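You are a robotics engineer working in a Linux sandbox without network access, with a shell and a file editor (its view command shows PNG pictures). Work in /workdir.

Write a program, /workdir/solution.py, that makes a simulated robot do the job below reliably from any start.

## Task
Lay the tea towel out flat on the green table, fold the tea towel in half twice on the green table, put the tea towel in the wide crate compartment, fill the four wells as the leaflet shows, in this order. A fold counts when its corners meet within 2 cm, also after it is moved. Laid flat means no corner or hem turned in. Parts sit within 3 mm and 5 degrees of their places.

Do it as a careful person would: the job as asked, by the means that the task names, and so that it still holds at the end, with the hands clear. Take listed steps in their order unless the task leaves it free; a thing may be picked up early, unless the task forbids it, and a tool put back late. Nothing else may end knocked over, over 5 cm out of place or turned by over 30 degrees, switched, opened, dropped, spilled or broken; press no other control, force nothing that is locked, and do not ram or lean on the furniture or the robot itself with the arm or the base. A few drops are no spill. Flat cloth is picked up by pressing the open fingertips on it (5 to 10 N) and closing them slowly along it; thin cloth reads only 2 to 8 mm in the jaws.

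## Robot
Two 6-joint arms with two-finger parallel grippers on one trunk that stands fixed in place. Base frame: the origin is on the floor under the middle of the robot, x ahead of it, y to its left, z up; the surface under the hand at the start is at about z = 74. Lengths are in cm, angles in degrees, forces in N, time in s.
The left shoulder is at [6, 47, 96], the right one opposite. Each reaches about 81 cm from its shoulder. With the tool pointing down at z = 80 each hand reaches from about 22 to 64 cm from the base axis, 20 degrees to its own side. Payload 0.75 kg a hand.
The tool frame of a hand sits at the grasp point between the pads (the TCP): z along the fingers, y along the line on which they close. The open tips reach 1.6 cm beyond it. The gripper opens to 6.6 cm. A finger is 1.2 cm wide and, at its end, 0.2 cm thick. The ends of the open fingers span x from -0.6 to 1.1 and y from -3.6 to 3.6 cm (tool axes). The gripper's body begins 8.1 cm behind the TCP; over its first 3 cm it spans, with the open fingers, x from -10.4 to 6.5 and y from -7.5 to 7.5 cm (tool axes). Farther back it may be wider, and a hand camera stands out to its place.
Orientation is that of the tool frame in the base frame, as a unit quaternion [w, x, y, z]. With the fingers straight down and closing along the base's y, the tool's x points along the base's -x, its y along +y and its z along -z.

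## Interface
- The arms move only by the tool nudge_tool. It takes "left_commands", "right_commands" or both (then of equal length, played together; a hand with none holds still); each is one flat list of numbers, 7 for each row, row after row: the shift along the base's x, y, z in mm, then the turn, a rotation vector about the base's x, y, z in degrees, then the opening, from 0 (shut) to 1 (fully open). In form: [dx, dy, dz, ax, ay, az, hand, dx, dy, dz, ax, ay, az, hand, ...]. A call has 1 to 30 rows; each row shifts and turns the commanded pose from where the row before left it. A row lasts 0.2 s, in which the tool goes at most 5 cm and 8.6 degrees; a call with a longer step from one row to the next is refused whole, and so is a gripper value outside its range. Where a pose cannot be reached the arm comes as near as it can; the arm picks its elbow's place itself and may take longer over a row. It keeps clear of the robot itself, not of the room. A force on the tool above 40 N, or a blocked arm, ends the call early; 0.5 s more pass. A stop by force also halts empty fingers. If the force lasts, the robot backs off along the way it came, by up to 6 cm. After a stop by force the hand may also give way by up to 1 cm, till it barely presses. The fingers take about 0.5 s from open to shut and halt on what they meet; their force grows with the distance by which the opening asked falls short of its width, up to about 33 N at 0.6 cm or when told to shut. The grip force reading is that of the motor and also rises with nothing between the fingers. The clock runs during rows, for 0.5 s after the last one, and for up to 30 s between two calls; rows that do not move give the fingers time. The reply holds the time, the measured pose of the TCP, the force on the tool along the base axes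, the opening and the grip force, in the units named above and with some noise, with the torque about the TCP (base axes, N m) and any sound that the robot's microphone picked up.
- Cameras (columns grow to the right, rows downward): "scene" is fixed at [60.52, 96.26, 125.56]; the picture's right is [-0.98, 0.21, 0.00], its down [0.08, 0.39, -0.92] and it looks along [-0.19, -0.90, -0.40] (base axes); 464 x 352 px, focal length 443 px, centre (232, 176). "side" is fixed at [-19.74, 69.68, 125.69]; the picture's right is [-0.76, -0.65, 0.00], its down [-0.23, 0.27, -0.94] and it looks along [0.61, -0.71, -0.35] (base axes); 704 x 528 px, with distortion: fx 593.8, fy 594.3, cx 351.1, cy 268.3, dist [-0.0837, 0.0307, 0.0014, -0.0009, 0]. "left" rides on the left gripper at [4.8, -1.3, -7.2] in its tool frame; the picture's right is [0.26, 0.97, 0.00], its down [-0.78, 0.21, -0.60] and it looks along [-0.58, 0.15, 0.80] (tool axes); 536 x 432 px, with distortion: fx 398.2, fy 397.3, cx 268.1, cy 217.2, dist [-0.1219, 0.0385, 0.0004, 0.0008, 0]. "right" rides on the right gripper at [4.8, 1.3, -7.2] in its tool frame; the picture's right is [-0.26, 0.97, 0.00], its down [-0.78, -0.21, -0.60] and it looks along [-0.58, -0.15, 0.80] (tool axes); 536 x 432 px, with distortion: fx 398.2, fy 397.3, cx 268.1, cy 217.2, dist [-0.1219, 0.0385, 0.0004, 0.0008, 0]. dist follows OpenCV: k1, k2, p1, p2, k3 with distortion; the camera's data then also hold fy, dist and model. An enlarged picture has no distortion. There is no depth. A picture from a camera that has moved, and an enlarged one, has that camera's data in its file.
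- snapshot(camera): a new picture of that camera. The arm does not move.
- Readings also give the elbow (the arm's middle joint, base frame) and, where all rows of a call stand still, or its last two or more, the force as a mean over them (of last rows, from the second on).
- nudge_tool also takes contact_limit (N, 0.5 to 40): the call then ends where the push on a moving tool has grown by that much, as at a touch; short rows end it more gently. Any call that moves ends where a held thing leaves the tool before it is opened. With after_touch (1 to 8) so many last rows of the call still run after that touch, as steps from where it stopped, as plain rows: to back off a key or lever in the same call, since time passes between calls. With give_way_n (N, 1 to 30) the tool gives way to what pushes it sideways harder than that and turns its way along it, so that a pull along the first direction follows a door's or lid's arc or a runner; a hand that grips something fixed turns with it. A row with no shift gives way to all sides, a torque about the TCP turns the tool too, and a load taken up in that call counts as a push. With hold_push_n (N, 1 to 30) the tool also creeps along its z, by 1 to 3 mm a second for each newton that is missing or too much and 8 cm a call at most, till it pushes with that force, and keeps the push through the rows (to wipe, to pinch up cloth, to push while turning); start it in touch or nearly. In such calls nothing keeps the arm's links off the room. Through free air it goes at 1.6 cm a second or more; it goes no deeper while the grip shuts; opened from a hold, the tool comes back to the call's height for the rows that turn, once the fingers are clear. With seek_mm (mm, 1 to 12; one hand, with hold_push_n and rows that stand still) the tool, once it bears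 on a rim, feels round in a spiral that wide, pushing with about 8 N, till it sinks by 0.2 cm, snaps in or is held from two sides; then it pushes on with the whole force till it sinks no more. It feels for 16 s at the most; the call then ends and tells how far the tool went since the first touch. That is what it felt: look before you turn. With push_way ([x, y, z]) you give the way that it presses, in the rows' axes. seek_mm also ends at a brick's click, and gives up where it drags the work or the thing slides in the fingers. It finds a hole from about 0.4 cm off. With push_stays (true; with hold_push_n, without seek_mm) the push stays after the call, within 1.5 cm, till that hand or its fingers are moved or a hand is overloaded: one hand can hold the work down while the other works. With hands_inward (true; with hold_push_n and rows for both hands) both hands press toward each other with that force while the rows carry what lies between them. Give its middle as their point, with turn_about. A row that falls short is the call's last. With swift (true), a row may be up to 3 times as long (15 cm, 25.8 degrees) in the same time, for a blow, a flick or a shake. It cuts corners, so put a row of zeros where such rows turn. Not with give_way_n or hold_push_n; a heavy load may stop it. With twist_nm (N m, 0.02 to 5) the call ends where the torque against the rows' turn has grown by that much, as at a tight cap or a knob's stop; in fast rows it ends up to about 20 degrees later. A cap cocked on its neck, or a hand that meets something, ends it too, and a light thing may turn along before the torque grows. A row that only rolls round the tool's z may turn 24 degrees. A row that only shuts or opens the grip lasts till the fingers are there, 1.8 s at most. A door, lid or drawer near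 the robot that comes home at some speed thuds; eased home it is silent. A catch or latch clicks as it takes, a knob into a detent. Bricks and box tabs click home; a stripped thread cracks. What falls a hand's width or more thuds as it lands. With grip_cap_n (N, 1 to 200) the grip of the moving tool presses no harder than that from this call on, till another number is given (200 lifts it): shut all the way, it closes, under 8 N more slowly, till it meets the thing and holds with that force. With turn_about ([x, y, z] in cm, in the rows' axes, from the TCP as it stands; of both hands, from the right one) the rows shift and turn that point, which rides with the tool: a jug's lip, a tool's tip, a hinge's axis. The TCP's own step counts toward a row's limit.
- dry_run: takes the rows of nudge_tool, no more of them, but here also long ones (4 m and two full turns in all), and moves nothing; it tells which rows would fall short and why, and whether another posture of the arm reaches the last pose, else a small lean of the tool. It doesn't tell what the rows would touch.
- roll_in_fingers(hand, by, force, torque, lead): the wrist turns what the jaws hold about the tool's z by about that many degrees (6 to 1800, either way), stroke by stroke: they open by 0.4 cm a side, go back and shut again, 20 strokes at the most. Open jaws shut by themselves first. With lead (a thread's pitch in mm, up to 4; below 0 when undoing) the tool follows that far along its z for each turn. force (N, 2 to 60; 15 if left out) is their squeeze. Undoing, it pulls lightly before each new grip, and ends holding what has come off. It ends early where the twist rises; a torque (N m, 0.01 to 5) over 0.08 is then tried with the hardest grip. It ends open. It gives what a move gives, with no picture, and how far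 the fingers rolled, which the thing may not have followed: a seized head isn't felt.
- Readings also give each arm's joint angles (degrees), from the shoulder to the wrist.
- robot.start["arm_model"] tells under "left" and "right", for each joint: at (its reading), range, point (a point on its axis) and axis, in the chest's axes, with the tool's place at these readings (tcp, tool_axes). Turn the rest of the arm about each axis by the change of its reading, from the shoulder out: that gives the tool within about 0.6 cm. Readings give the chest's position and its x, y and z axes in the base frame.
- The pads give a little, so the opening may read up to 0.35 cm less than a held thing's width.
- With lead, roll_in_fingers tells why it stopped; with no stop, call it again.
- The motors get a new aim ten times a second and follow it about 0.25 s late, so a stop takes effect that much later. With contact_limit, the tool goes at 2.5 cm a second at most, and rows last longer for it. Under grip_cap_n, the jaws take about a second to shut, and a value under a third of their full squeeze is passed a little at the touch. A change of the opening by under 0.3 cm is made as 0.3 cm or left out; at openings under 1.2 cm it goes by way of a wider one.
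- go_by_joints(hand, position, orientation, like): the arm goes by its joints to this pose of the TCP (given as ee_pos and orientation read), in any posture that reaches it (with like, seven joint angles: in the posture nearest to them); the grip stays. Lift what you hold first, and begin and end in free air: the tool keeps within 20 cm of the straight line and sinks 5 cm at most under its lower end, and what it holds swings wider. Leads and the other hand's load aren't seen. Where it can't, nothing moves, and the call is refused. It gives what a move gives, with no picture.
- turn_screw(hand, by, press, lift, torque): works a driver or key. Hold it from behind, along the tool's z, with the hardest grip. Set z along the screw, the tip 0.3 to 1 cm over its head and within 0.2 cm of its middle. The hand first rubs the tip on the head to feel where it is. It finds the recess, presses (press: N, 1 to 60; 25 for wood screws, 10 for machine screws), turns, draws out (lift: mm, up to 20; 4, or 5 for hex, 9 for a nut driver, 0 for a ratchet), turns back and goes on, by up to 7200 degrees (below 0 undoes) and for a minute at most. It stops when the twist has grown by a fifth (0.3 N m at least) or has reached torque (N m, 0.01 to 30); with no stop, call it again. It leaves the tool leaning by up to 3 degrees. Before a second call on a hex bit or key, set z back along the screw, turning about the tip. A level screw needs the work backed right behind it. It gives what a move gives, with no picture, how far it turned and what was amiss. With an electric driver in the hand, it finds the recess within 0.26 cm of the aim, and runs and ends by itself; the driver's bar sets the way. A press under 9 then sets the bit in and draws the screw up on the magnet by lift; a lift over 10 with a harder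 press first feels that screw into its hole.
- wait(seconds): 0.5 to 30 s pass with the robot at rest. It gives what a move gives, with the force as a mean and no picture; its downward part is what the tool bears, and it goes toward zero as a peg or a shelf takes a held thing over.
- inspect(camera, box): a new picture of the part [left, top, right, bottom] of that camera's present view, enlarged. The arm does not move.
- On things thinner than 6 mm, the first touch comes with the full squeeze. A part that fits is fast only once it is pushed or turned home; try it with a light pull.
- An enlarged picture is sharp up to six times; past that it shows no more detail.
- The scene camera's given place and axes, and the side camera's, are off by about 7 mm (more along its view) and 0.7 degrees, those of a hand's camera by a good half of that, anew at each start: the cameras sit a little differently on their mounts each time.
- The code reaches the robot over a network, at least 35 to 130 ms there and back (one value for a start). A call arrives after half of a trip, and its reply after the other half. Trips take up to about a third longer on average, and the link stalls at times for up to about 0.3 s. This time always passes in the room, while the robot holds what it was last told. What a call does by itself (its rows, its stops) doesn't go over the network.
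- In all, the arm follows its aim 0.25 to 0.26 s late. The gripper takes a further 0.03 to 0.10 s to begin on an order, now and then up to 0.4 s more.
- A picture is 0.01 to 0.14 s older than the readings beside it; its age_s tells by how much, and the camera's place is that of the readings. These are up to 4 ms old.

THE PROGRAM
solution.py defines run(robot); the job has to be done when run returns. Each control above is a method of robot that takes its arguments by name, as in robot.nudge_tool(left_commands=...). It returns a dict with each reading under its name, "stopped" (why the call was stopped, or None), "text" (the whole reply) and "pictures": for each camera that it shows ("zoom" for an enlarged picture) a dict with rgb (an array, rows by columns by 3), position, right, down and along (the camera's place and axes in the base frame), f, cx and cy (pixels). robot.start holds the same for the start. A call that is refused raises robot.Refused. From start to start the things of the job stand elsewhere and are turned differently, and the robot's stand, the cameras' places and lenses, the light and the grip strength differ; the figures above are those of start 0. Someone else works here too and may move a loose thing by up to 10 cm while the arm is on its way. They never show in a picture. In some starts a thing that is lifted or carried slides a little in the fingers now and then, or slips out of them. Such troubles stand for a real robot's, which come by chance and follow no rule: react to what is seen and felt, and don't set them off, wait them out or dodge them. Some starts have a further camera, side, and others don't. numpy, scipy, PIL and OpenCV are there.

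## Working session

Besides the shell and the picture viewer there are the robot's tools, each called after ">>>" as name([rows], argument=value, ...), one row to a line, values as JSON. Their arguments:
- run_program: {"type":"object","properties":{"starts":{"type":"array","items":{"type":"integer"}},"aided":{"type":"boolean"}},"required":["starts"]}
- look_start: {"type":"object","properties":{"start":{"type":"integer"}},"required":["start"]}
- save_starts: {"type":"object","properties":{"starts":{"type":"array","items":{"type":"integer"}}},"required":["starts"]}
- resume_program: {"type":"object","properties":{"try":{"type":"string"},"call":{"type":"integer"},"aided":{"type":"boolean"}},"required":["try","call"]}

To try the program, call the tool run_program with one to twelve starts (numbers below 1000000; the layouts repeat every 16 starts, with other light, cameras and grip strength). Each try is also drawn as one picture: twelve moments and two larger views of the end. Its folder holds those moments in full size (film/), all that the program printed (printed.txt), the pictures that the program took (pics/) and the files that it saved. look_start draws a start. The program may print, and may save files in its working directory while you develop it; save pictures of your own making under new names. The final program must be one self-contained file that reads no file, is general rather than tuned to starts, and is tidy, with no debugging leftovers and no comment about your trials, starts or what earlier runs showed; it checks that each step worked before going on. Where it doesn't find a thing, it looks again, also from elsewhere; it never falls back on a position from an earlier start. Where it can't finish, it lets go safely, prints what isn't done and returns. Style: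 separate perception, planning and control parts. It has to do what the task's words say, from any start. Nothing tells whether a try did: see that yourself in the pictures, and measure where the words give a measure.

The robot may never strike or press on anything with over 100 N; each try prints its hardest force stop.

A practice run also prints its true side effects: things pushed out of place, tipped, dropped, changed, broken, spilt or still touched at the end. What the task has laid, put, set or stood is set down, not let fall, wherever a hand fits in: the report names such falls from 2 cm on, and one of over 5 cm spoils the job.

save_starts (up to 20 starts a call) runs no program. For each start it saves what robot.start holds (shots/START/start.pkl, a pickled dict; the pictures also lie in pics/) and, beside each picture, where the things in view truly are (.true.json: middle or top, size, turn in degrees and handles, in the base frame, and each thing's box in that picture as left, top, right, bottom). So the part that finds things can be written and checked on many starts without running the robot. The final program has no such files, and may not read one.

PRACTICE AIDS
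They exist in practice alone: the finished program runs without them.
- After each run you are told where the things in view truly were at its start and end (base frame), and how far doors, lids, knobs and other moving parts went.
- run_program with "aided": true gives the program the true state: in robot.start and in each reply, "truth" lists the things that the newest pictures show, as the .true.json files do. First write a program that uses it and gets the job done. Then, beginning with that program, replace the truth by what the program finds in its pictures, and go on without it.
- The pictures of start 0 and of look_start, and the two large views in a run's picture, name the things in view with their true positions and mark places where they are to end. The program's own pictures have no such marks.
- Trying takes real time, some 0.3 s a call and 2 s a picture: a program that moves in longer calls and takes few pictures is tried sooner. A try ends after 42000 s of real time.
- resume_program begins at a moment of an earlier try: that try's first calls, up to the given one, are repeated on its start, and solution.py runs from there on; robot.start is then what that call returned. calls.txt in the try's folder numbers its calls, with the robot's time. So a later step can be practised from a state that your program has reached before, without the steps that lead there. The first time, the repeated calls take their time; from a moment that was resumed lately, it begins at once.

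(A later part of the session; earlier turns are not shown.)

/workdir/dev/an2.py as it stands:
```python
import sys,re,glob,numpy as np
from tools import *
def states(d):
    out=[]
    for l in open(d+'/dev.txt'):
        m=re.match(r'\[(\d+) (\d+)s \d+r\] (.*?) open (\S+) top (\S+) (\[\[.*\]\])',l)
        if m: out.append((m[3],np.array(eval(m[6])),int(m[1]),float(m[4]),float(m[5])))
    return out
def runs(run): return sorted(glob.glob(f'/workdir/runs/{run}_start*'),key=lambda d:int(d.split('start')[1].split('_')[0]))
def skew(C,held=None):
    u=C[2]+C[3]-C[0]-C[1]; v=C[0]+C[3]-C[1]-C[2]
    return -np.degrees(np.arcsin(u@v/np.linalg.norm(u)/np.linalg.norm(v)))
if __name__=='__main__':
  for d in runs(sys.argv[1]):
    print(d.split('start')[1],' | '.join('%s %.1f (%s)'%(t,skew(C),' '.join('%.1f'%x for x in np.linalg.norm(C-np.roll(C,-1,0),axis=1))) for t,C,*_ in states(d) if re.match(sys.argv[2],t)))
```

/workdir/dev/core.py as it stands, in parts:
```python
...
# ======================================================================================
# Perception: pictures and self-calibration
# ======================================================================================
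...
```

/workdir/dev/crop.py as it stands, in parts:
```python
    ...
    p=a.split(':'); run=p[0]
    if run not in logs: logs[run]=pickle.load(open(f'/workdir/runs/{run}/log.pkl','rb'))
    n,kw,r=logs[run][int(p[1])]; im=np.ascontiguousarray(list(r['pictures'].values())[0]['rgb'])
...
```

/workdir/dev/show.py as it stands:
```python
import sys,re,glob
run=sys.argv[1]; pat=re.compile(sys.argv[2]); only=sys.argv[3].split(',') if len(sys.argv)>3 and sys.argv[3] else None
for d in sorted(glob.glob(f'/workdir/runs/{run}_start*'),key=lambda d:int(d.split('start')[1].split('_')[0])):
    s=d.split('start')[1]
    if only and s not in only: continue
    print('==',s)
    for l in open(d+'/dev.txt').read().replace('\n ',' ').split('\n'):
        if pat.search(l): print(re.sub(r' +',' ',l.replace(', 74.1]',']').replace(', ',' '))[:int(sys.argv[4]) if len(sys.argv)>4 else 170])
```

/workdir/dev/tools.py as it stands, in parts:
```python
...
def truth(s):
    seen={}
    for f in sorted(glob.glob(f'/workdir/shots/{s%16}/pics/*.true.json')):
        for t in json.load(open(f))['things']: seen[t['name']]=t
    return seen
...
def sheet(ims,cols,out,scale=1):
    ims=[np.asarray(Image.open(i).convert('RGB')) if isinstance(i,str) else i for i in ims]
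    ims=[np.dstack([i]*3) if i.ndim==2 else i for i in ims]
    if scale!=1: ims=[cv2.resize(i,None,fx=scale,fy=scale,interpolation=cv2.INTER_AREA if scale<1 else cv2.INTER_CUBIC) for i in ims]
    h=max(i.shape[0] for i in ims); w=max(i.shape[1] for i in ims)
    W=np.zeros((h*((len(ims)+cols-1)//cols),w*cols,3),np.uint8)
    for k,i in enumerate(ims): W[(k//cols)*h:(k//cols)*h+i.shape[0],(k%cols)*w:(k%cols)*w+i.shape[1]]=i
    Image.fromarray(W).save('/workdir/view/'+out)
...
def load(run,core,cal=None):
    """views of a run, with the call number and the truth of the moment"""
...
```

View /workdir/start0/pics/000_side.png

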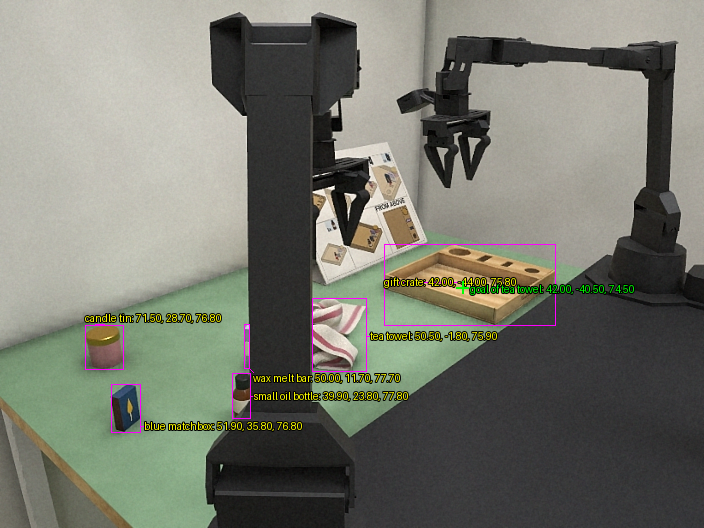

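```bash
cd /workdir/dev; time python3 t8.py; python3 - <<'E'
from tools import *
for s in range(16):
    T=truth(s); print(s, {k.split()[-1][:3]:(np.round(t['centre'][:2],0).tolist(),round(t.get('yaw',0))) for k,t in T.items() if 'centre' in t and 'towel' not in k}); print('   ',T['tea towel']['own_corners'])
E
```

```text
0 {'tin': ([72.0, 29.0], -127), 'bar': ([50.0, 12.0], -149), 'mat': ([52.0, 36.0], 110), 'bot': ([40.0, 24.0], 53), 'cra': ([42.0, -44.0], -90)}
    [[42.8, 6.0, 74.1], [51.4, 5.0, 74.1], [61.1, 6.0, 74.1], [52.5, -19.1, 74.2]]
1 {'tin': ([58.0, 1.0], 67), 'bar': ([54.0, 16.0], 75), 'mat': ([40.0, 17.0], -89), 'bot': ([34.0, 25.0], -76), 'cra': ([42.0, -49.0], -90), 'lea': ([71.0, -44.0], -80)}
    [[36.3, -1.5, 74.1], [44.1, -1.4, 74.1], [51.6, 3.2, 74.1], [53.2, -23.7, 74.2]]
2 {'tin': ([48.0, 20.0], 151), 'bar': ([69.0, 24.0], 103), 'mat': ([48.0, 50.0], 152), 'bot': ([30.0, 22.0], -166)}
    [[38.1, 15.3, 74.1], [43.4, 9.9, 74.1], [56.4, 0.1, 76.7], [33.0, -10.7, 74.3]]
3 {'tin': ([44.0, 35.0], 0), 'bar': ([59.0, 25.0], -157), 'mat': ([29.0, 26.0], 148), 'bot': ([48.0, 43.0], -111), 'cra': ([42.0, -34.0], -90)}
    [[34.0, 12.2, 74.1], [42.1, 11.3, 74.1], [55.5, 14.3, 74.1], [46.7, -12.0, 74.1]]
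4 {'tin': ([64.0, 16.0], -4), 'bar': ([56.0, 17.0], 164), 'mat': ([51.0, 39.0], 65), 'bot': ([30.0, 7.0], 166), 'cra': ([42.0, -44.0], -90)}
    [[40.7, 9.6, 74.1], [47.0, 5.1, 74.1], [60.6, -2.6, 74.1], [37.7, -12.9, 74.1]]
5 {'tin': ([59.0, 48.0], -82), 'bar': ([28.0, 35.0], -161), 'mat': ([41.0, 22.0], -156), 'bot': ([34.0, 41.0], -174)}
    [[38.0, 18.8, 74.1], [46.6, 19.0, 74.1], [59.8, 20.1, 76.7], [50.5, -5.8, 74.1]]
6 {'tin': ([33.0, 11.0], 174), 'bar': ([48.0, 15.0], 45), 'mat': ([60.0, 23.0], -25), 'bot': ([54.0, 32.0], -123), 'cra': ([42.0, -44.0], -90)}
    [[38.7, 3.1, 74.1], [44.6, -3.3, 74.1], [57.5, -8.8, 74.1], [32.8, -22.5, 74.1]]
7 {'tin': ([39.0, 13.0], 41), 'bar': ([36.0, 34.0], 130), 'mat': ([31.0, 23.0], -164), 'bot': ([69.0, 21.0], -74), 'cra': ([42.0, -44.0], -90)}
    [[46.1, 12.2, 74.1], [52.5, 6.7, 74.1], [59.0, 3.2, 75.4], [42.0, -9.7, 74.1]]
8 {'tin': ([47.0, 8.0], -145), 'bar': ([56.0, 18.0], -61), 'mat': ([30.0, 5.0], 28), 'bot': ([58.0, 26.0], -166), 'cra': ([47.0, -49.0], -90), 'lea': ([78.0, -52.0], -88)}
    [[40.3, 0.0, 74.1], [48.1, -0.4, 74.1], [61.2, 1.7, 76.7], [50.5, -23.9, 74.2]]
9 {'tin': ([52.0, 22.0], -177), 'bar': ([45.0, 36.0], 108), 'mat': ([31.0, 7.0], 66), 'bot': ([27.0, 30.0], 178)}
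    [[40.7, 9.1, 74.1], [46.8, 5.4, 74.1], [59.8, 1.9, 74.1], [38.5, -13.9, 74.1]]
10 {'tin': ([48.0, 35.0], -151), 'bar': ([49.0, 20.0], -132), 'mat': ([61.0, 36.0], -52), 'bot': ([26.0, 8.0], -20), 'cra': ([42.0, -44.0], -90), 'lea': ([76.0, -42.0], -92)}
    [[44.2, 4.8, 74.1], [53.2, 3.2, 74.1], [62.9, 4.0, 74.1], [55.2, -19.0, 74.2]]
11 {'tin': ([68.0, 17.0], 47), 'bar': ([49.0, 26.0], -43), 'mat': ([38.0, 23.0], 172), 'bot': ([24.0, 27.0], 97)}
    [[39.0, 8.2, 74.1], [46.6, 3.1, 74.1], [61.6, 2.0, 74.1], [45.6, -18.2, 74.2]]
12 {'tin': ([55.0, 26.0], -87), 'bar': ([32.0, 29.0], 97), 'mat': ([45.0, 37.0], 84), 'bot': ([40.0, 17.0], -174), 'cra': ([42.0, -44.0], -90)}
    [[37.9, 11.3, 74.1], [46.4, 8.8, 74.1], [58.3, 9.3, 77.7], [50.7, -13.8, 74.1]]
13 {'tin': ([61.0, 4.0], 57), 'bar': ([51.0, 18.0], 163), 'mat': ([30.0, 14.0], 159), 'bot': ([44.0, 36.0], 35), 'cra': ([47.0, -49.0], -90)}
    [[42.2, -5.7, 74.1], [50.3, -7.8, 74.1], [63.3, -6.8, 74.2], [51.3, -31.2, 74.2]]
14 {'tin': ([42.0, 28.0], 133), 'bar': ([38.0, 6.0], -30), 'mat': ([49.0, 9.0], -135), 'bot': ([29.0, 15.0], -178), 'cra': ([42.0, -54.0], -90)}
    [[42.3, -4.9, 74.1], [49.4, -10.0, 74.1], [59.2, -13.0, 76.9], [40.0, -28.4, 74.2]]
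15 {'tin': ([55.0, 39.0], -136), 'bar': ([32.0, 27.0], 94), 'mat': ([32.0, 8.0], -162), 'bot': ([50.0, 16.0], -163), 'cra': ([42.0, -44.0], -90)}
    [[33.0, 2.9, 74.1], [43.7, 3.4, 74.1], [57.9, 8.6, 76.3], [47.9, -17.4, 74.1]]
real	0m15.071s
user	0m15.154s
sys	0m0.756s
```

View /workdir/view/a.png

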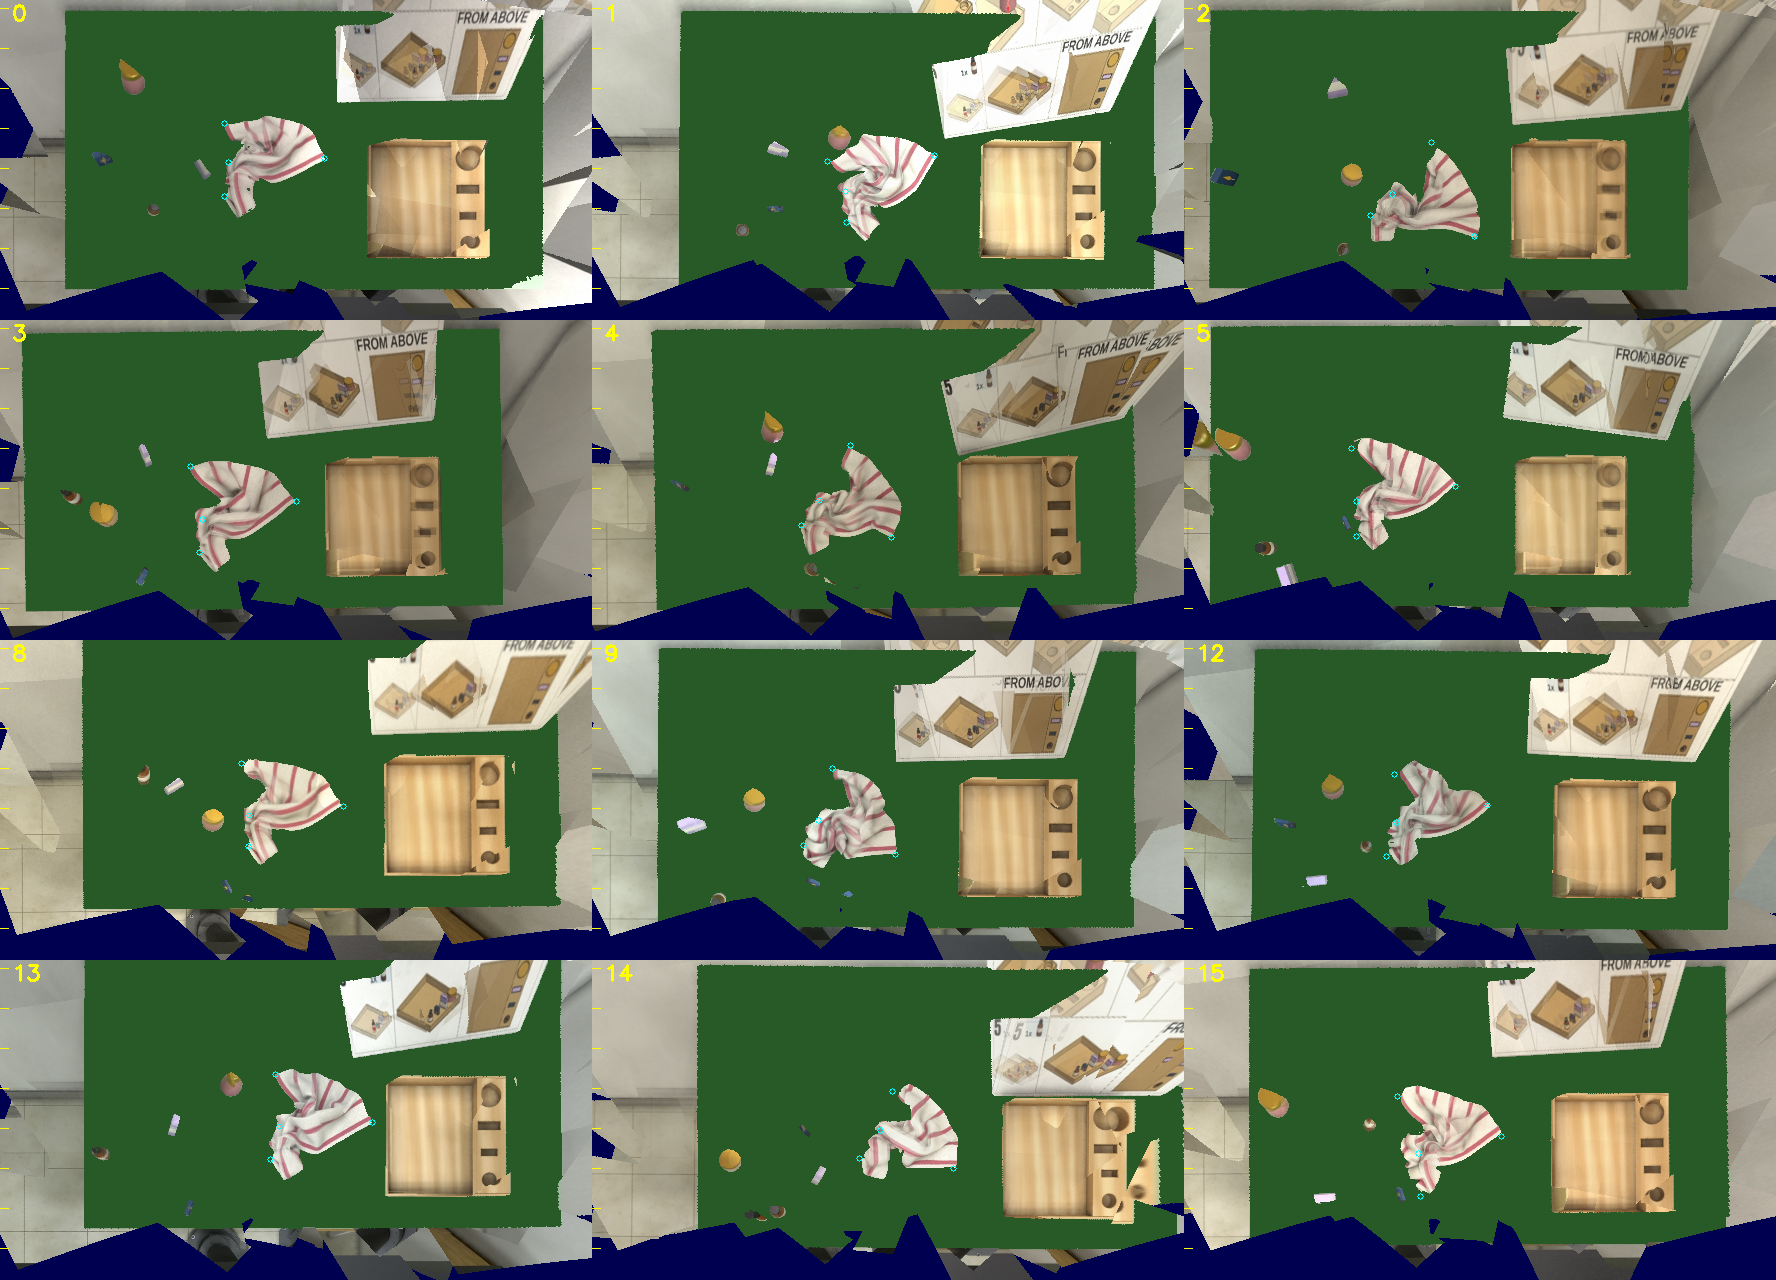

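```bash
cd /workdir/dev; cat e12.py | head -60; python3 show.py 014 'variant|GAP1|lay2|lay3' '' 150; python3 show.py 015 'variant|GAP' '' 150
```

```text
def fold1(g,swing,sweep,drop,y=9.5):
    G=sure(g,lambda h,k:corner_pinch(g,h,flat_corner(corners(g),*((2,1) if h=='left' else (1,2))),-90*SIDE[h],k,[swing],sweep=sweep),HANDS); tw(g,'gripped'); rep(g,G,'gripped')
    span=45.3-sum(k.inset[0] for k in G.values()); L=30.4-np.mean([k.inset[1] for k in G.values()]); R=L-15.2; T={h:G[h].want for h in G}; x0=27.5; g.robot.say('inset',[k.inset for k in G.values()])
    at=lambda d,z:pair(np.array([x0+d,y]),74+z,90,span,T)
    g.carry(G,hoist(g,G,np.array([36,y]),74+L+3,span)+[at(0,L+3)],14,rest=3); both(g,'hung')
    g.carry(G,[at(1,L+1.5),at(9,L-3),at(9+R+2,R-3)],10); C=tw(g,'flipped'); [g.look(h) for h in G]
    def aim(h,C):
        c=flat_corner(C,*((3,0) if h=='left' else (0,3))); return c.p+c.a*G[h].inset[0]+c.b*G[h].inset[1],c.b
    arc=lambda C,d,z:{h:(at_height(aim(h,C)[0]+aim(h,C)[1]*d,74+z),T[h]) for h in G}
    g.carry(G,[arc(C,R,.85*R),arc(C,.55*R,.72*R)],10); [g.look(h) for h in G]
    g.carry(G,[arc(C,.28*R,.52*R)],10); [g.look(h) for h in G]; C=tw(g,'over')
    g.carry(G,[arc(C,.06*R,.25*R),arc(C,0,drop+.2)],7); rep(g,G,'down'); g.robot.say('aim',[aim(h,C)[0] for h in G]); tw(g,'held1')
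    g.let_go(G,rise=9); [g.look(h) for h in G]; C=look_over(g,'FOLD1',(38,y),30,15); g.robot.say('GAP1',C[2]-C[3],C[1]-C[0])
def end_pinch(g,h,e,u,inner,layers,turn,sweep):
    opts=list(pinch_options(g.arms[h],e+u*inner,-u,min(6.4,inner+1.7),g.blocks,turn,layers=layers,sweep=sweep))
    if not opts: raise Failure('no end pinch %s'%e)
    p=min(opts,key=lambda o:o[0])[1]; p.inner=inner; return p
def fold2(g,side,brush,sweep,drop):
    h='right'
    def make(h,k):
        C=corners(g); R,Lf=(C[0]+C[1])/2,(C[2]+C[3])/2; u=unit(Lf-R); return end_pinch(g,h,R-across(u)*side,u,3.2+.3*k,2,0,sweep)
    g.travel({'left':HOME['left']},ease=False); G=sure(g,make,[h]); k=G[h]; g.look(h); tw(g,'gripped2'); turn=wrap(-90-heading(k.out)); L=45-k.inner; R=L-22.5; p=tip_of(g.target(h)); x=37.5; y0=-15.5
    at=lambda d,z:{h:(np.array([x,y0+d,74+z]),turn)}
    g.carry(G,[at(p[1]-y0+3,10),at(15,30),at(14,L+3),at(0,L+3)],14,rest=4); both(g,'hung2')
    g.carry(G,[at(1,L+1.5),at(brush,L-3),at(brush+R,R-3)],10); C=both(g,'flipped2'); g.look(h)
    def arc(C,d,z):
        c=(C[2]+C[3])/2; u=unit(np.array([x-side,y0+brush+R])-c); return {h:(at_height(c-across(u)*side+u*(k.inner+d),74+z),turn+wrap(heading(u)-90))}
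    g.carry(G,[arc(C,R,.85*R),arc(C,.55*R,.72*R)],10); g.look(h)
    g.carry(G,[arc(C,.28*R,.52*R)],10); g.look(h); C=tw(g,'over2')
    g.carry(G,[arc(C,.06*R,.25*R),arc(C,0,drop+.5)],7); rep(g,G,'down'); g.robot.say('aim',arc(C,0,0)[h]); tw(g,'held2')
    g.let_go(G,rise=9); g.look(h); C=tw(g,'FOLD2'); g.robot.say('GAP2',C-C.mean(0),round(norm(C[:,None]-C).max(),2))
    c=C.mean(0)+[7,8]
    g.travel({'left':viewing_pose('left',(*c,74),30,tool_axes(-50,10)),'right':HOME['right']},{h:6.6 for h in HANDS}); g.look('left')
    g.travel({'left':HOME['left'],'right':viewing_pose('right',(c[0]-3,c[1]-4,74),24,tool_axes(50,5))}); g.look('right')
def transfer(g,side,sweep,drop):
    h='right'; box=np.array([42,-30.5]); u=np.array([0,1.])
    def make(h,k):
        C=corners(g); return end_pinch(g,h,np.array([C[:,0].mean()+side,C[:,1].min()]),u,3.4+.3*k+min(1,np.ptp(C[:,1])),4,90,sweep)
    G=sure(g,make,[h]); k=G[h]; g.look(h); tw(g,'gripped3'); p=tip_of(g.target(h)); L=22.5-k.inner; a=box[0]-15; b=box[0]+11.6-k.inner; y=box[1]+side-7.6
    at=lambda x,y,z,t=1:{h:(np.array([x,y,74.5+z]),90*t)}
    g.carry(G,[at(p[0],p[1]+2,8,0),at(p[0],p[1]+8,L+2,0),at(p[0],p[1]+6,L+6,.1),at((p[0]+a)/2,(p[1]+y)/2,L+6,.5),at(a,y,L+6)],10,rest=3); both(g,'hang3')
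    g.carry(G,[at(a,y,L+2.5),at(a+(b-a)*.25,y,L-1),at(a+(b-a)*.75,y,8),at(b,y,3.5),at(b,y,drop)],8); both(g,'held3')
    g.let_go(G,2.8,10); C=tw(g,'MOVED'); g.robot.say('GAP3',C-C.mean(0),round(norm(C[:,None]-C).max(),2))
    g.travel({h:viewing_pose(h,(*box,74),32,tool_axes(20,-5))},{h:6.6}); g.look(h); both(g,'end')
def main(robot):
    g,S,K=start_up(robot); swing=(0,45)[K//2%2]; sweep=(1.,0.)[K%3==2]; drop=(.8,1.8)[(K+K//2)%2]; side=(7.6,5.5)[K//4%2]
    robot.say('variant',dict(swing=swing,sweep=sweep,drop=drop,side=side))
    flatten(g,S,sweep,drop=drop); robot.say('FLAT CALL',robot.n); fold1(g,swing,sweep,drop); robot.say('FOLD1 CALL',robot.n)
    fold2(g,side,9,sweep,drop); robot.say('FOLD2 CALL',robot.n); transfer(g,(7.6,5.5)[K%2],sweep,drop)
== 3
[21 43s 129r] variant {'swing': 0 'sweep': 1.0 'drop': 0.8 'side': 7.6}
[59 107s 621r] lay2 open 0.98 top 75.2 [[59.0 -13.3] [28.6 -11.6] [27.0 31.3 75.2] [57.4 31.8]]
[75 138s 765r] lay3 open 1.0 top 76.2 [[59.0 -13.7] [28.6 -12.1] [28.4 30.6 76.2] [58.1 31.4]]
[106 175s 959r] GAP1 [-1. 0.] [1.2 1.2]
== 5
[19 41s 126r] variant {'swing': 0 'sweep': 1.0 'drop': 1.8 'side': 7.6}
[49 97s 572r] lay2 open 0.99 top 75.1 [[57.8 -13.9] [27.0 -11.6] [27.8 32.6] [58.5 31.0]]
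[80 134s 758r] GAP1 [ 1.1 -0.3] [2.6 2.1]
== 19
[21 44s 131r] variant {'swing': 45 'sweep': 0.0 'drop': 1.8 'side': 7.6}
[51 103s 620r] lay2 open 0.99 top 75.5 [[58.3 -14.3] [27.4 -11.9] [28.1 30.7] [58.7 30.7]]
[68 140s 794r] lay3 open 0.98 top 75.7 [[58.9 -14.4] [28.2 -11.8] [28.1 30.8 74.5] [58.1 30.7]]
[99 183s 1075r] GAP1 [-1. 0.3] [1.7 1.9]
== 21
[19 42s 126r] variant {'swing': 45 'sweep': 1.0 'drop': 0.8 'side': 7.6}
[49 98s 580r] lay2 open 0.99 top 75.4 [[57.8 -14.0] [27.3 -11.0] [28.4 33.0] [58.8 30.3]]
[80 133s 781r] GAP1 [-0.6 -0.2] [0.8 0.9]
== 35
[21 42s 127r] variant {'swing': 0 'sweep': 1.0 'drop': 0.8 'side': 5.5}
[52 95s 571r] lay2 open 0.98 top 75.4 [[57.4 -15.4] [27.1 -12.2] [28.2 30.5] [58.9 29.9]]
[68 124s 709r] lay3 open 0.98 top 75.4 [[59.0 -13.3] [28.6 -11.6] [27.7 31.4] [57.9 31.9]]
[98 160s 908r] GAP1 [ 3.7 -0.9] [0.9 2.6]
== 37
[19 42s 141r] variant {'swing': 0 'sweep': 0.0 'drop': 1.8 'side': 5.5}
[51 109s 680r] lay2 open 0.57 top 77.2 [[44.8 -6.3] [24.0 16.7] [27.1 25.9] [55.9 23.8]]
[71 155s 885r] lay3 open 0.96 top 75.9 [[59.7 -12.9] [29.3 -12.6] [27.1 28.7 75.4] [56.8 32.5]]
[102 194s 1120r] GAP1 [1.9 1.1] [-0.1 3.1]
== 51
[21 42s 124r] variant {'swing': 45 'sweep': 1.0 'drop': 1.8 'side': 5.5}
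[62 107s 652r] lay2 open 0.92 top 77.5 [[58.6 -13.2] [27.5 -11.8] [27.2 32.3] [55.5 23.3 75.7]]
[93 155s 908r] lay3 open 0.93 top 76.4 [[58.5 -13.5] [28.0 -11.8] [27.4 31.1] [50.0 28.6]]
[124 188s 1097r] GAP1 [ 0.4 -0.3] [1. 0.]
== 53
[19 41s 133r] variant {'swing': 45 'sweep': 1.0 'drop': 0.8 'side': 5.5}
[60 111s 714r] lay2 open 0.99 top 75.1 [[56.8 -13.7] [26.4 -11.0] [27.8 33.2 74.6] [58.7 31.5]]
[92 146s 913r] GAP1 [-0.1 -0.2] [1.8 0.8]
== 67
[21 45s 146r] variant {'swing': 0 'sweep': 0.0 'drop': 0.8 'side': 7.6}
[52 108s 666r] lay2 open 0.98 top 75.4 [[59.0 -14.4] [28.6 -12.0] [28.5 30.4] [59.3 30.7]]
[67 149s 908r] lay3 open 0.99 top 75.3 [[58.7 -13.3] [28.3 -11.9] [27.7 31.6] [58.2 31.8]]
[99 194s 1210r] GAP1 [ 1.2 -0.3] [1.3 1.4]
== 69
[19 41s 134r] variant {'swing': 0 'sweep': 1.0 'drop': 1.8 'side': 7.6}
[58 111s 681r] lay2 open 0.99 top 75.1 [[57.5 -13.7] [26.8 -11.1] [28.2 33.2 74.2] [58.8 31.4]]
[97 157s 960r] GAP1 [ 2.2 -1. ] [1.4 1.8]
== 83
[21 42s 138r] variant {'swing': 45 'sweep': 1.0 'drop': 1.8 'side': 7.6}
[52 97s 613r] lay2 open 0.98 top 75.3 [[57.3 -16.6] [27.1 -12.9] [29.0 30.3 75.3] [59.3 28.7]]
[68 127s 777r] lay3 open 0.99 top 75.7 [[57.8 -14.1] [27.6 -12.4 74.9] [27.0 31.2 75.7] [57.5 31.1]]
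[99 166s 1037r] GAP1 [ 0.4 -0.3] [2.4 1.6]
== 85
[19 40s 129r] variant {'swing': 45 'sweep': 0.0 'drop': 0.8 'side': 7.6}
[60 127s 791r] lay2 open 0.99 top 75.1 [[57.6 -14.3] [27.0 -11.2] [28.9 33.2 74.7] [59.8 30.7]]
[91 162s 995r] GAP1 [-0.3 -0.1] [2.6 0.9]
== 3
[25 54s 115r] variant {'s': 5.0 'apex': 0.95 'side': 7.4 'kind': 'T3' 'tilt': 40 'a2': 17}
[104 178s 1386r] GAP1 [-1.6 -2.2] [2. 2.2]
[140 224s 1718r] GAP2 [[-1.9 -2.25] [ 0.2 -0.05] [ 1.2 1.85] [ 0.5 0.45]] 5.14
[151 244s 1850r] GAPs [[-2.23 1.47] [-0.13 -0.62] [ 1.77 -1.22] [ 0.57 0.38]] 4.83
[168 265s 2072r] GAP3 [[ 3.88 10.32] [ 2.97 8.02] [-3.33 -8.58] [-3.53 -9.78]] 21.42
== 5
[19 45s 95r] variant {'s': 5.0 'apex': 1.05 'side': 7.4 'kind': 'T1' 'tilt': 40 'a2': 17}
[98 165s 1174r] GAP1 [ 1.2 -0.7] [1.1 1.3]
[135 211s 1441r] GAP2 [[-0.6 -0.82] [ 0.5 0.38] [ 0.8 0.47] [-0.7 -0.03]] 1.91
[146 229s 1575r] GAPs [[-0.62 -0.88] [ 0.57 0.32] [ 0.77 0.52] [-0.73 0.02]] 1.98
[164 257s 1868r] GAP3 [[-0.52 0.27] [ 0.18 0.67] [-0.02 0.07] [ 0.38 -1.03]] 1.71
== 19
[25 56s 116r] variant {'s': 7.5 'apex': 0.95 'side': 7.4 'kind': 'T4' 'tilt': 40 'a2': 15}
== 21
[19 46s 95r] variant {'s': 7.5 'apex': 1.05 'side': 5.0 'kind': 'T3' 'tilt': 40 'a2': 15}
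[89 148s 1112r] GAP1 [ 2.4 -3.8] [0.5 2.6]
[126 197s 1472r] GAP2 [[-0.15 -4.55] [ 0.35 -2.95] [ 2.05 2.15] [-2.25 5.35]] 10.12
[137 218s 1653r] GAPs [[-4.47 0.25] [-3.07 -0.45] [ 2.13 -1.95] [ 5.43 2.15]] 10.08
[154 239s 1861r] GAP3 [[-3.77 1.13] [-3.67 -1.97] [ 0.03 1.03] [ 7.43 -0.17]] 11.28
== 35
[25 54s 122r] variant {'s': 5.0 'apex': 0.95 'side': 5.0 'kind': 'T1' 'tilt': 40 'a2': 17}
[115 181s 1327r] GAP1 [ 6.5 -1.6] [0.9 2.5]
[153 227s 1652r] GAP2 [[-2.18 -3.75] [-1.58 -1.25] [ 0.82 -0.15] [ 2.92 5.15]] 10.26
[164 244s 1749r] GAPs [[-2.62 -3.47] [-1.72 -1.08] [ 0.77 -0.17] [ 3.58 4.72]] 10.28
[184 273s 2043r] GAP3 [[ 2.65 -1.4 ] [ 2.15 -0.5 ] [ 0.25 -0.6 ] [-5.05 2.5 ]] 8.63
== 37
[19 46s 93r] variant {'s': 5.0 'apex': 1.05 'side': 5.0 'kind': 'T4' 'tilt': 40 'a2': 17}
[100 170s 1268r] GAP1 [ 2.5 -0.4] [4.3 7.7]
[138 220s 1643r] GAP2 [[-1.55 -9.6 ] [ 2.85 -1.9 ] [-0.55 7. ] [-0.75 4.5 ]] 16.63
[150 242s 1826r] GAPs [[ 9.53 -2.95] [ 2.83 2.85] [-7.57 -0.35] [-4.77 0.45]] 17.3
[169 266s 2051r] GAP3 [[ 7.27 3.4 ] [ 2.07 3.7 ] [-7.03 -3.4 ] [-2.33 -3.7 ]] 15.83
== 51
[25 55s 120r] variant {'s': 7.5 'apex': 0.95 'side': 7.4 'kind': 'T3' 'tilt': 25 'a2': 15}
[97 156s 1157r] GAP1 [ 0.3 -2.5] [1.5 2.4]
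[134 200s 1414r] GAP2 [[-0.53 -1.6 ] [ 0.77 0.8 ] [ 0.07 0.4 ] [-0.33 0.4 ]] 2.73
[145 220s 1498r] GAPs [[-0.75 -1.53] [ 0.95 0.67] [ 0.15 0.37] [-0.35 0.47]] 2.78
[163 242s 1760r] GAP3 [[ 3.02 4.73] [ 3.52 0.73] [-3.07 -2.77] [-3.47 -2.67]] 9.85
== 53
[19 45s 95r] variant {'s': 7.5 'apex': 1.05 'side': 7.4 'kind': 'T1' 'tilt': 25 'a2': 15}
== 67
[25 58s 119r] variant {'s': 5.0 'apex': 0.95 'side': 7.4 'kind': 'T4' 'tilt': 25 'a2': 17}
== 69
[19 45s 97r] variant {'s': 5.0 'apex': 1.05 'side': 5.0 'kind': 'T3' 'tilt': 25 'a2': 17}
[103 170s 1247r] GAP1 [-0.2 -1. ] [-1.1 0.9]
== 83
[25 54s 117r] variant {'s': 7.5 'apex': 0.95 'side': 5.0 'kind': 'T1' 'tilt': 25 'a2': 15}
[103 175s 1284r] Traceback (most recent call last): File "solution.py" line 718 in run main(tap) ~~~~^^^^^ File "solution.py" line 899 in main flatten
== 85
[19 44s 84r] variant {'s': 7.5 'apex': 1.05 'side': 5.0 'kind': 'T4' 'tilt': 25 'a2': 15}
```

```bash
cd /workdir/dev; python3 ov.py 014 'FOLD1' '' 24,50,-16,40 .08 3
```

```text
(no output)
```

View /workdir/view/a.png

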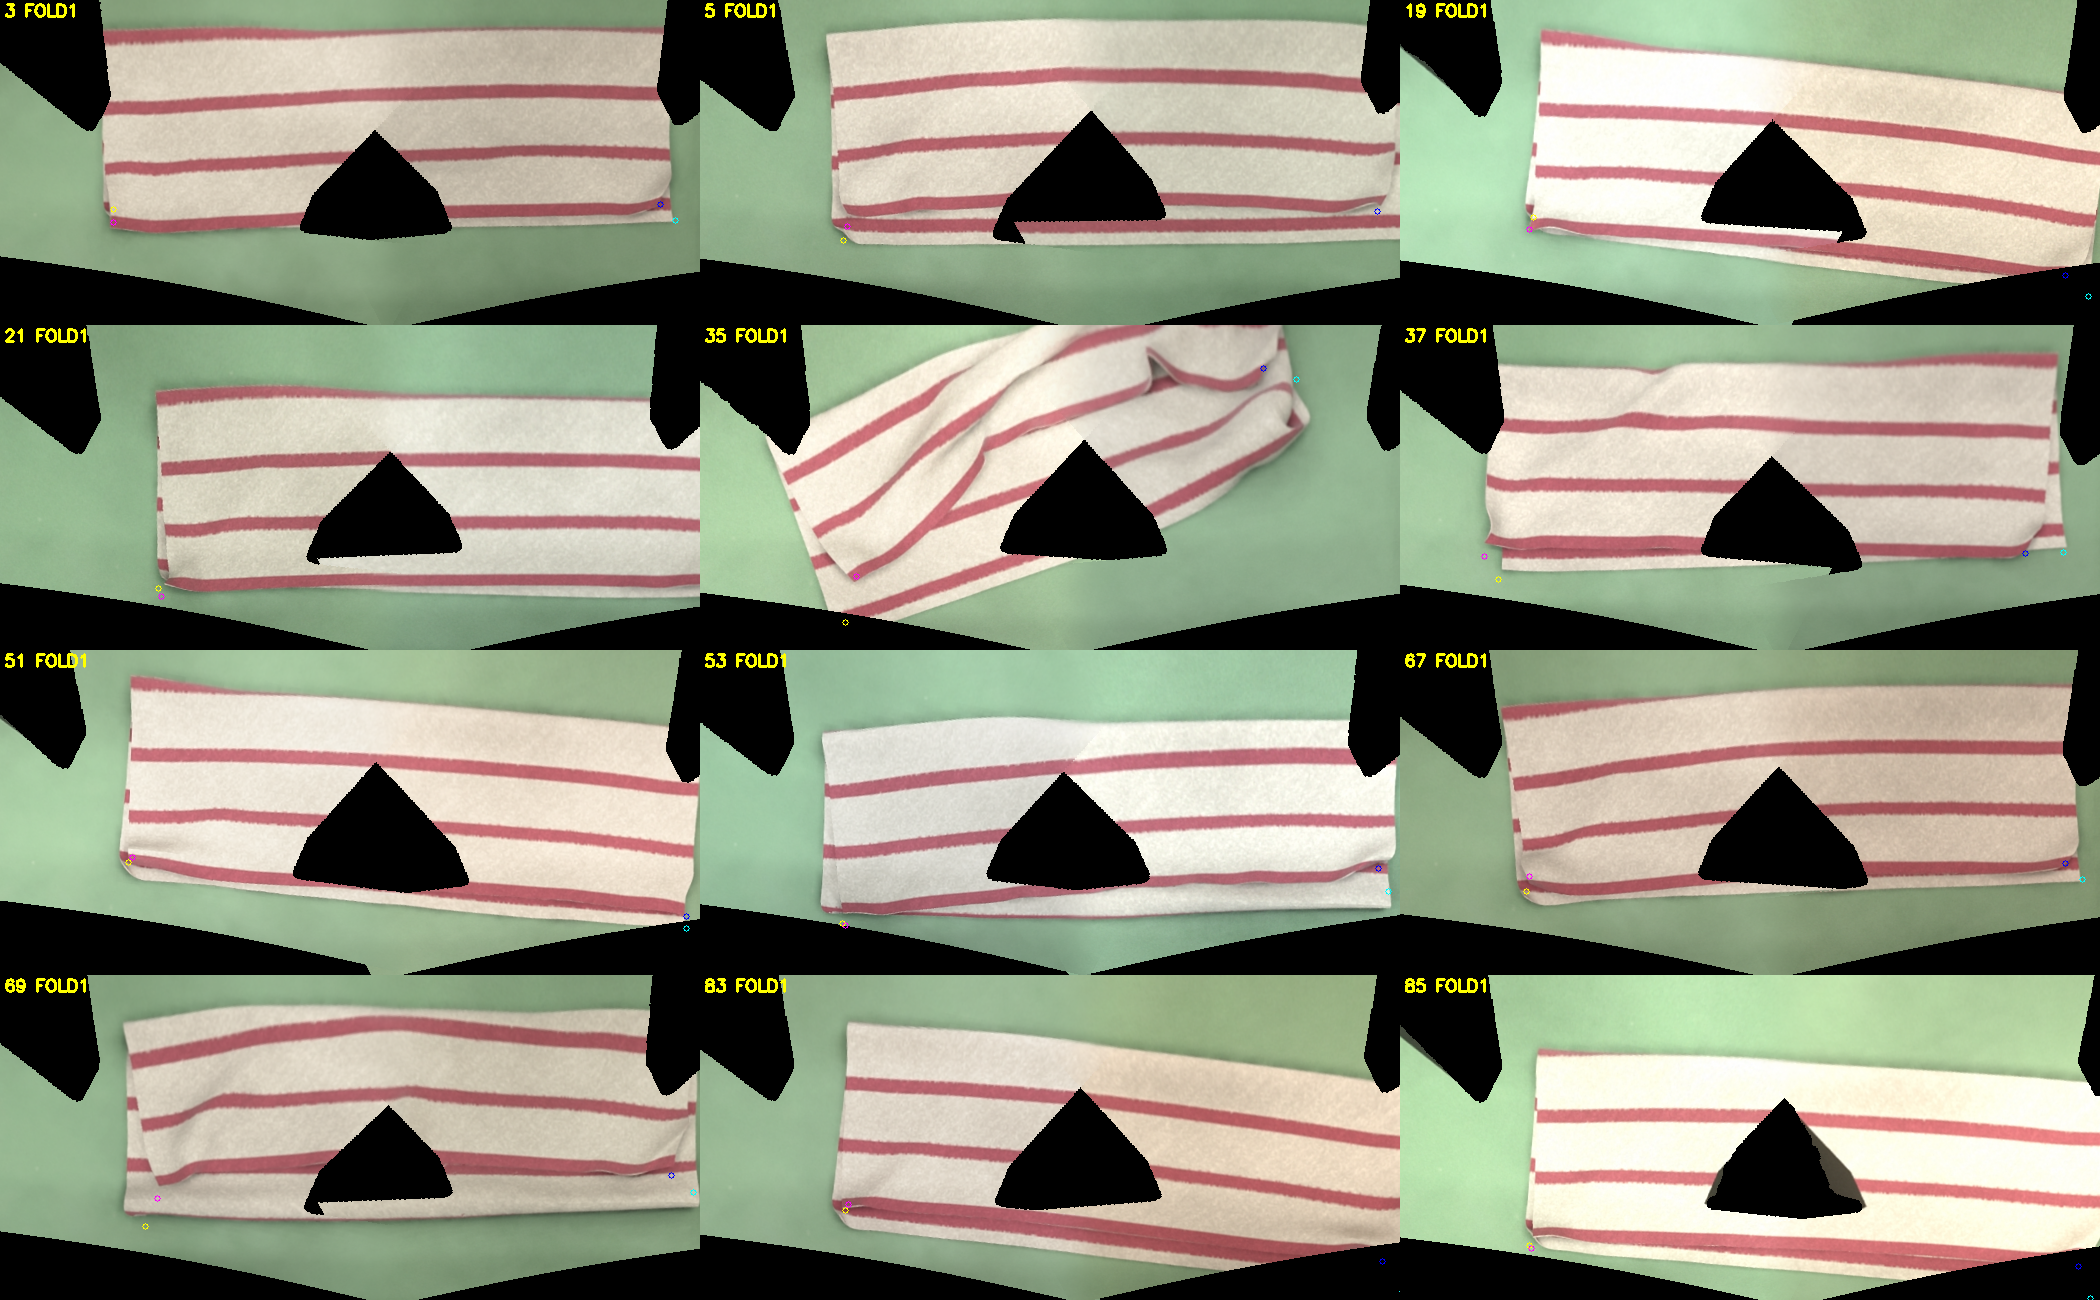

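```bash
cd /workdir/dev; python3 - <<'E'
from an2 import *
ims=[]
for s in (21,53,69,85,51,83):
    d=f'/workdir/runs/014_start{s}'; L=pickle.load(open(d+'/log.pkl','rb')); S={t:n for t,C,n,*_ in states(d)}
    for i in (S['hung'],S['flipped'],S['flipped']+1,S['flipped']+2):
        n,kw,r=L[i]; im=np.ascontiguousarray(list(r['pictures'].values())[0]['rgb']).copy(); im=cv2.resize(im,(520,410),interpolation=cv2.INTER_CUBIC); cv2.putText(im,f'{s} {i} {kw["camera"]}',(5,25),0,.8,(255,255,0),2); ims.append(im)
sheet(ims[:16],4,'a.png')
E
```

```text
(no output)
```

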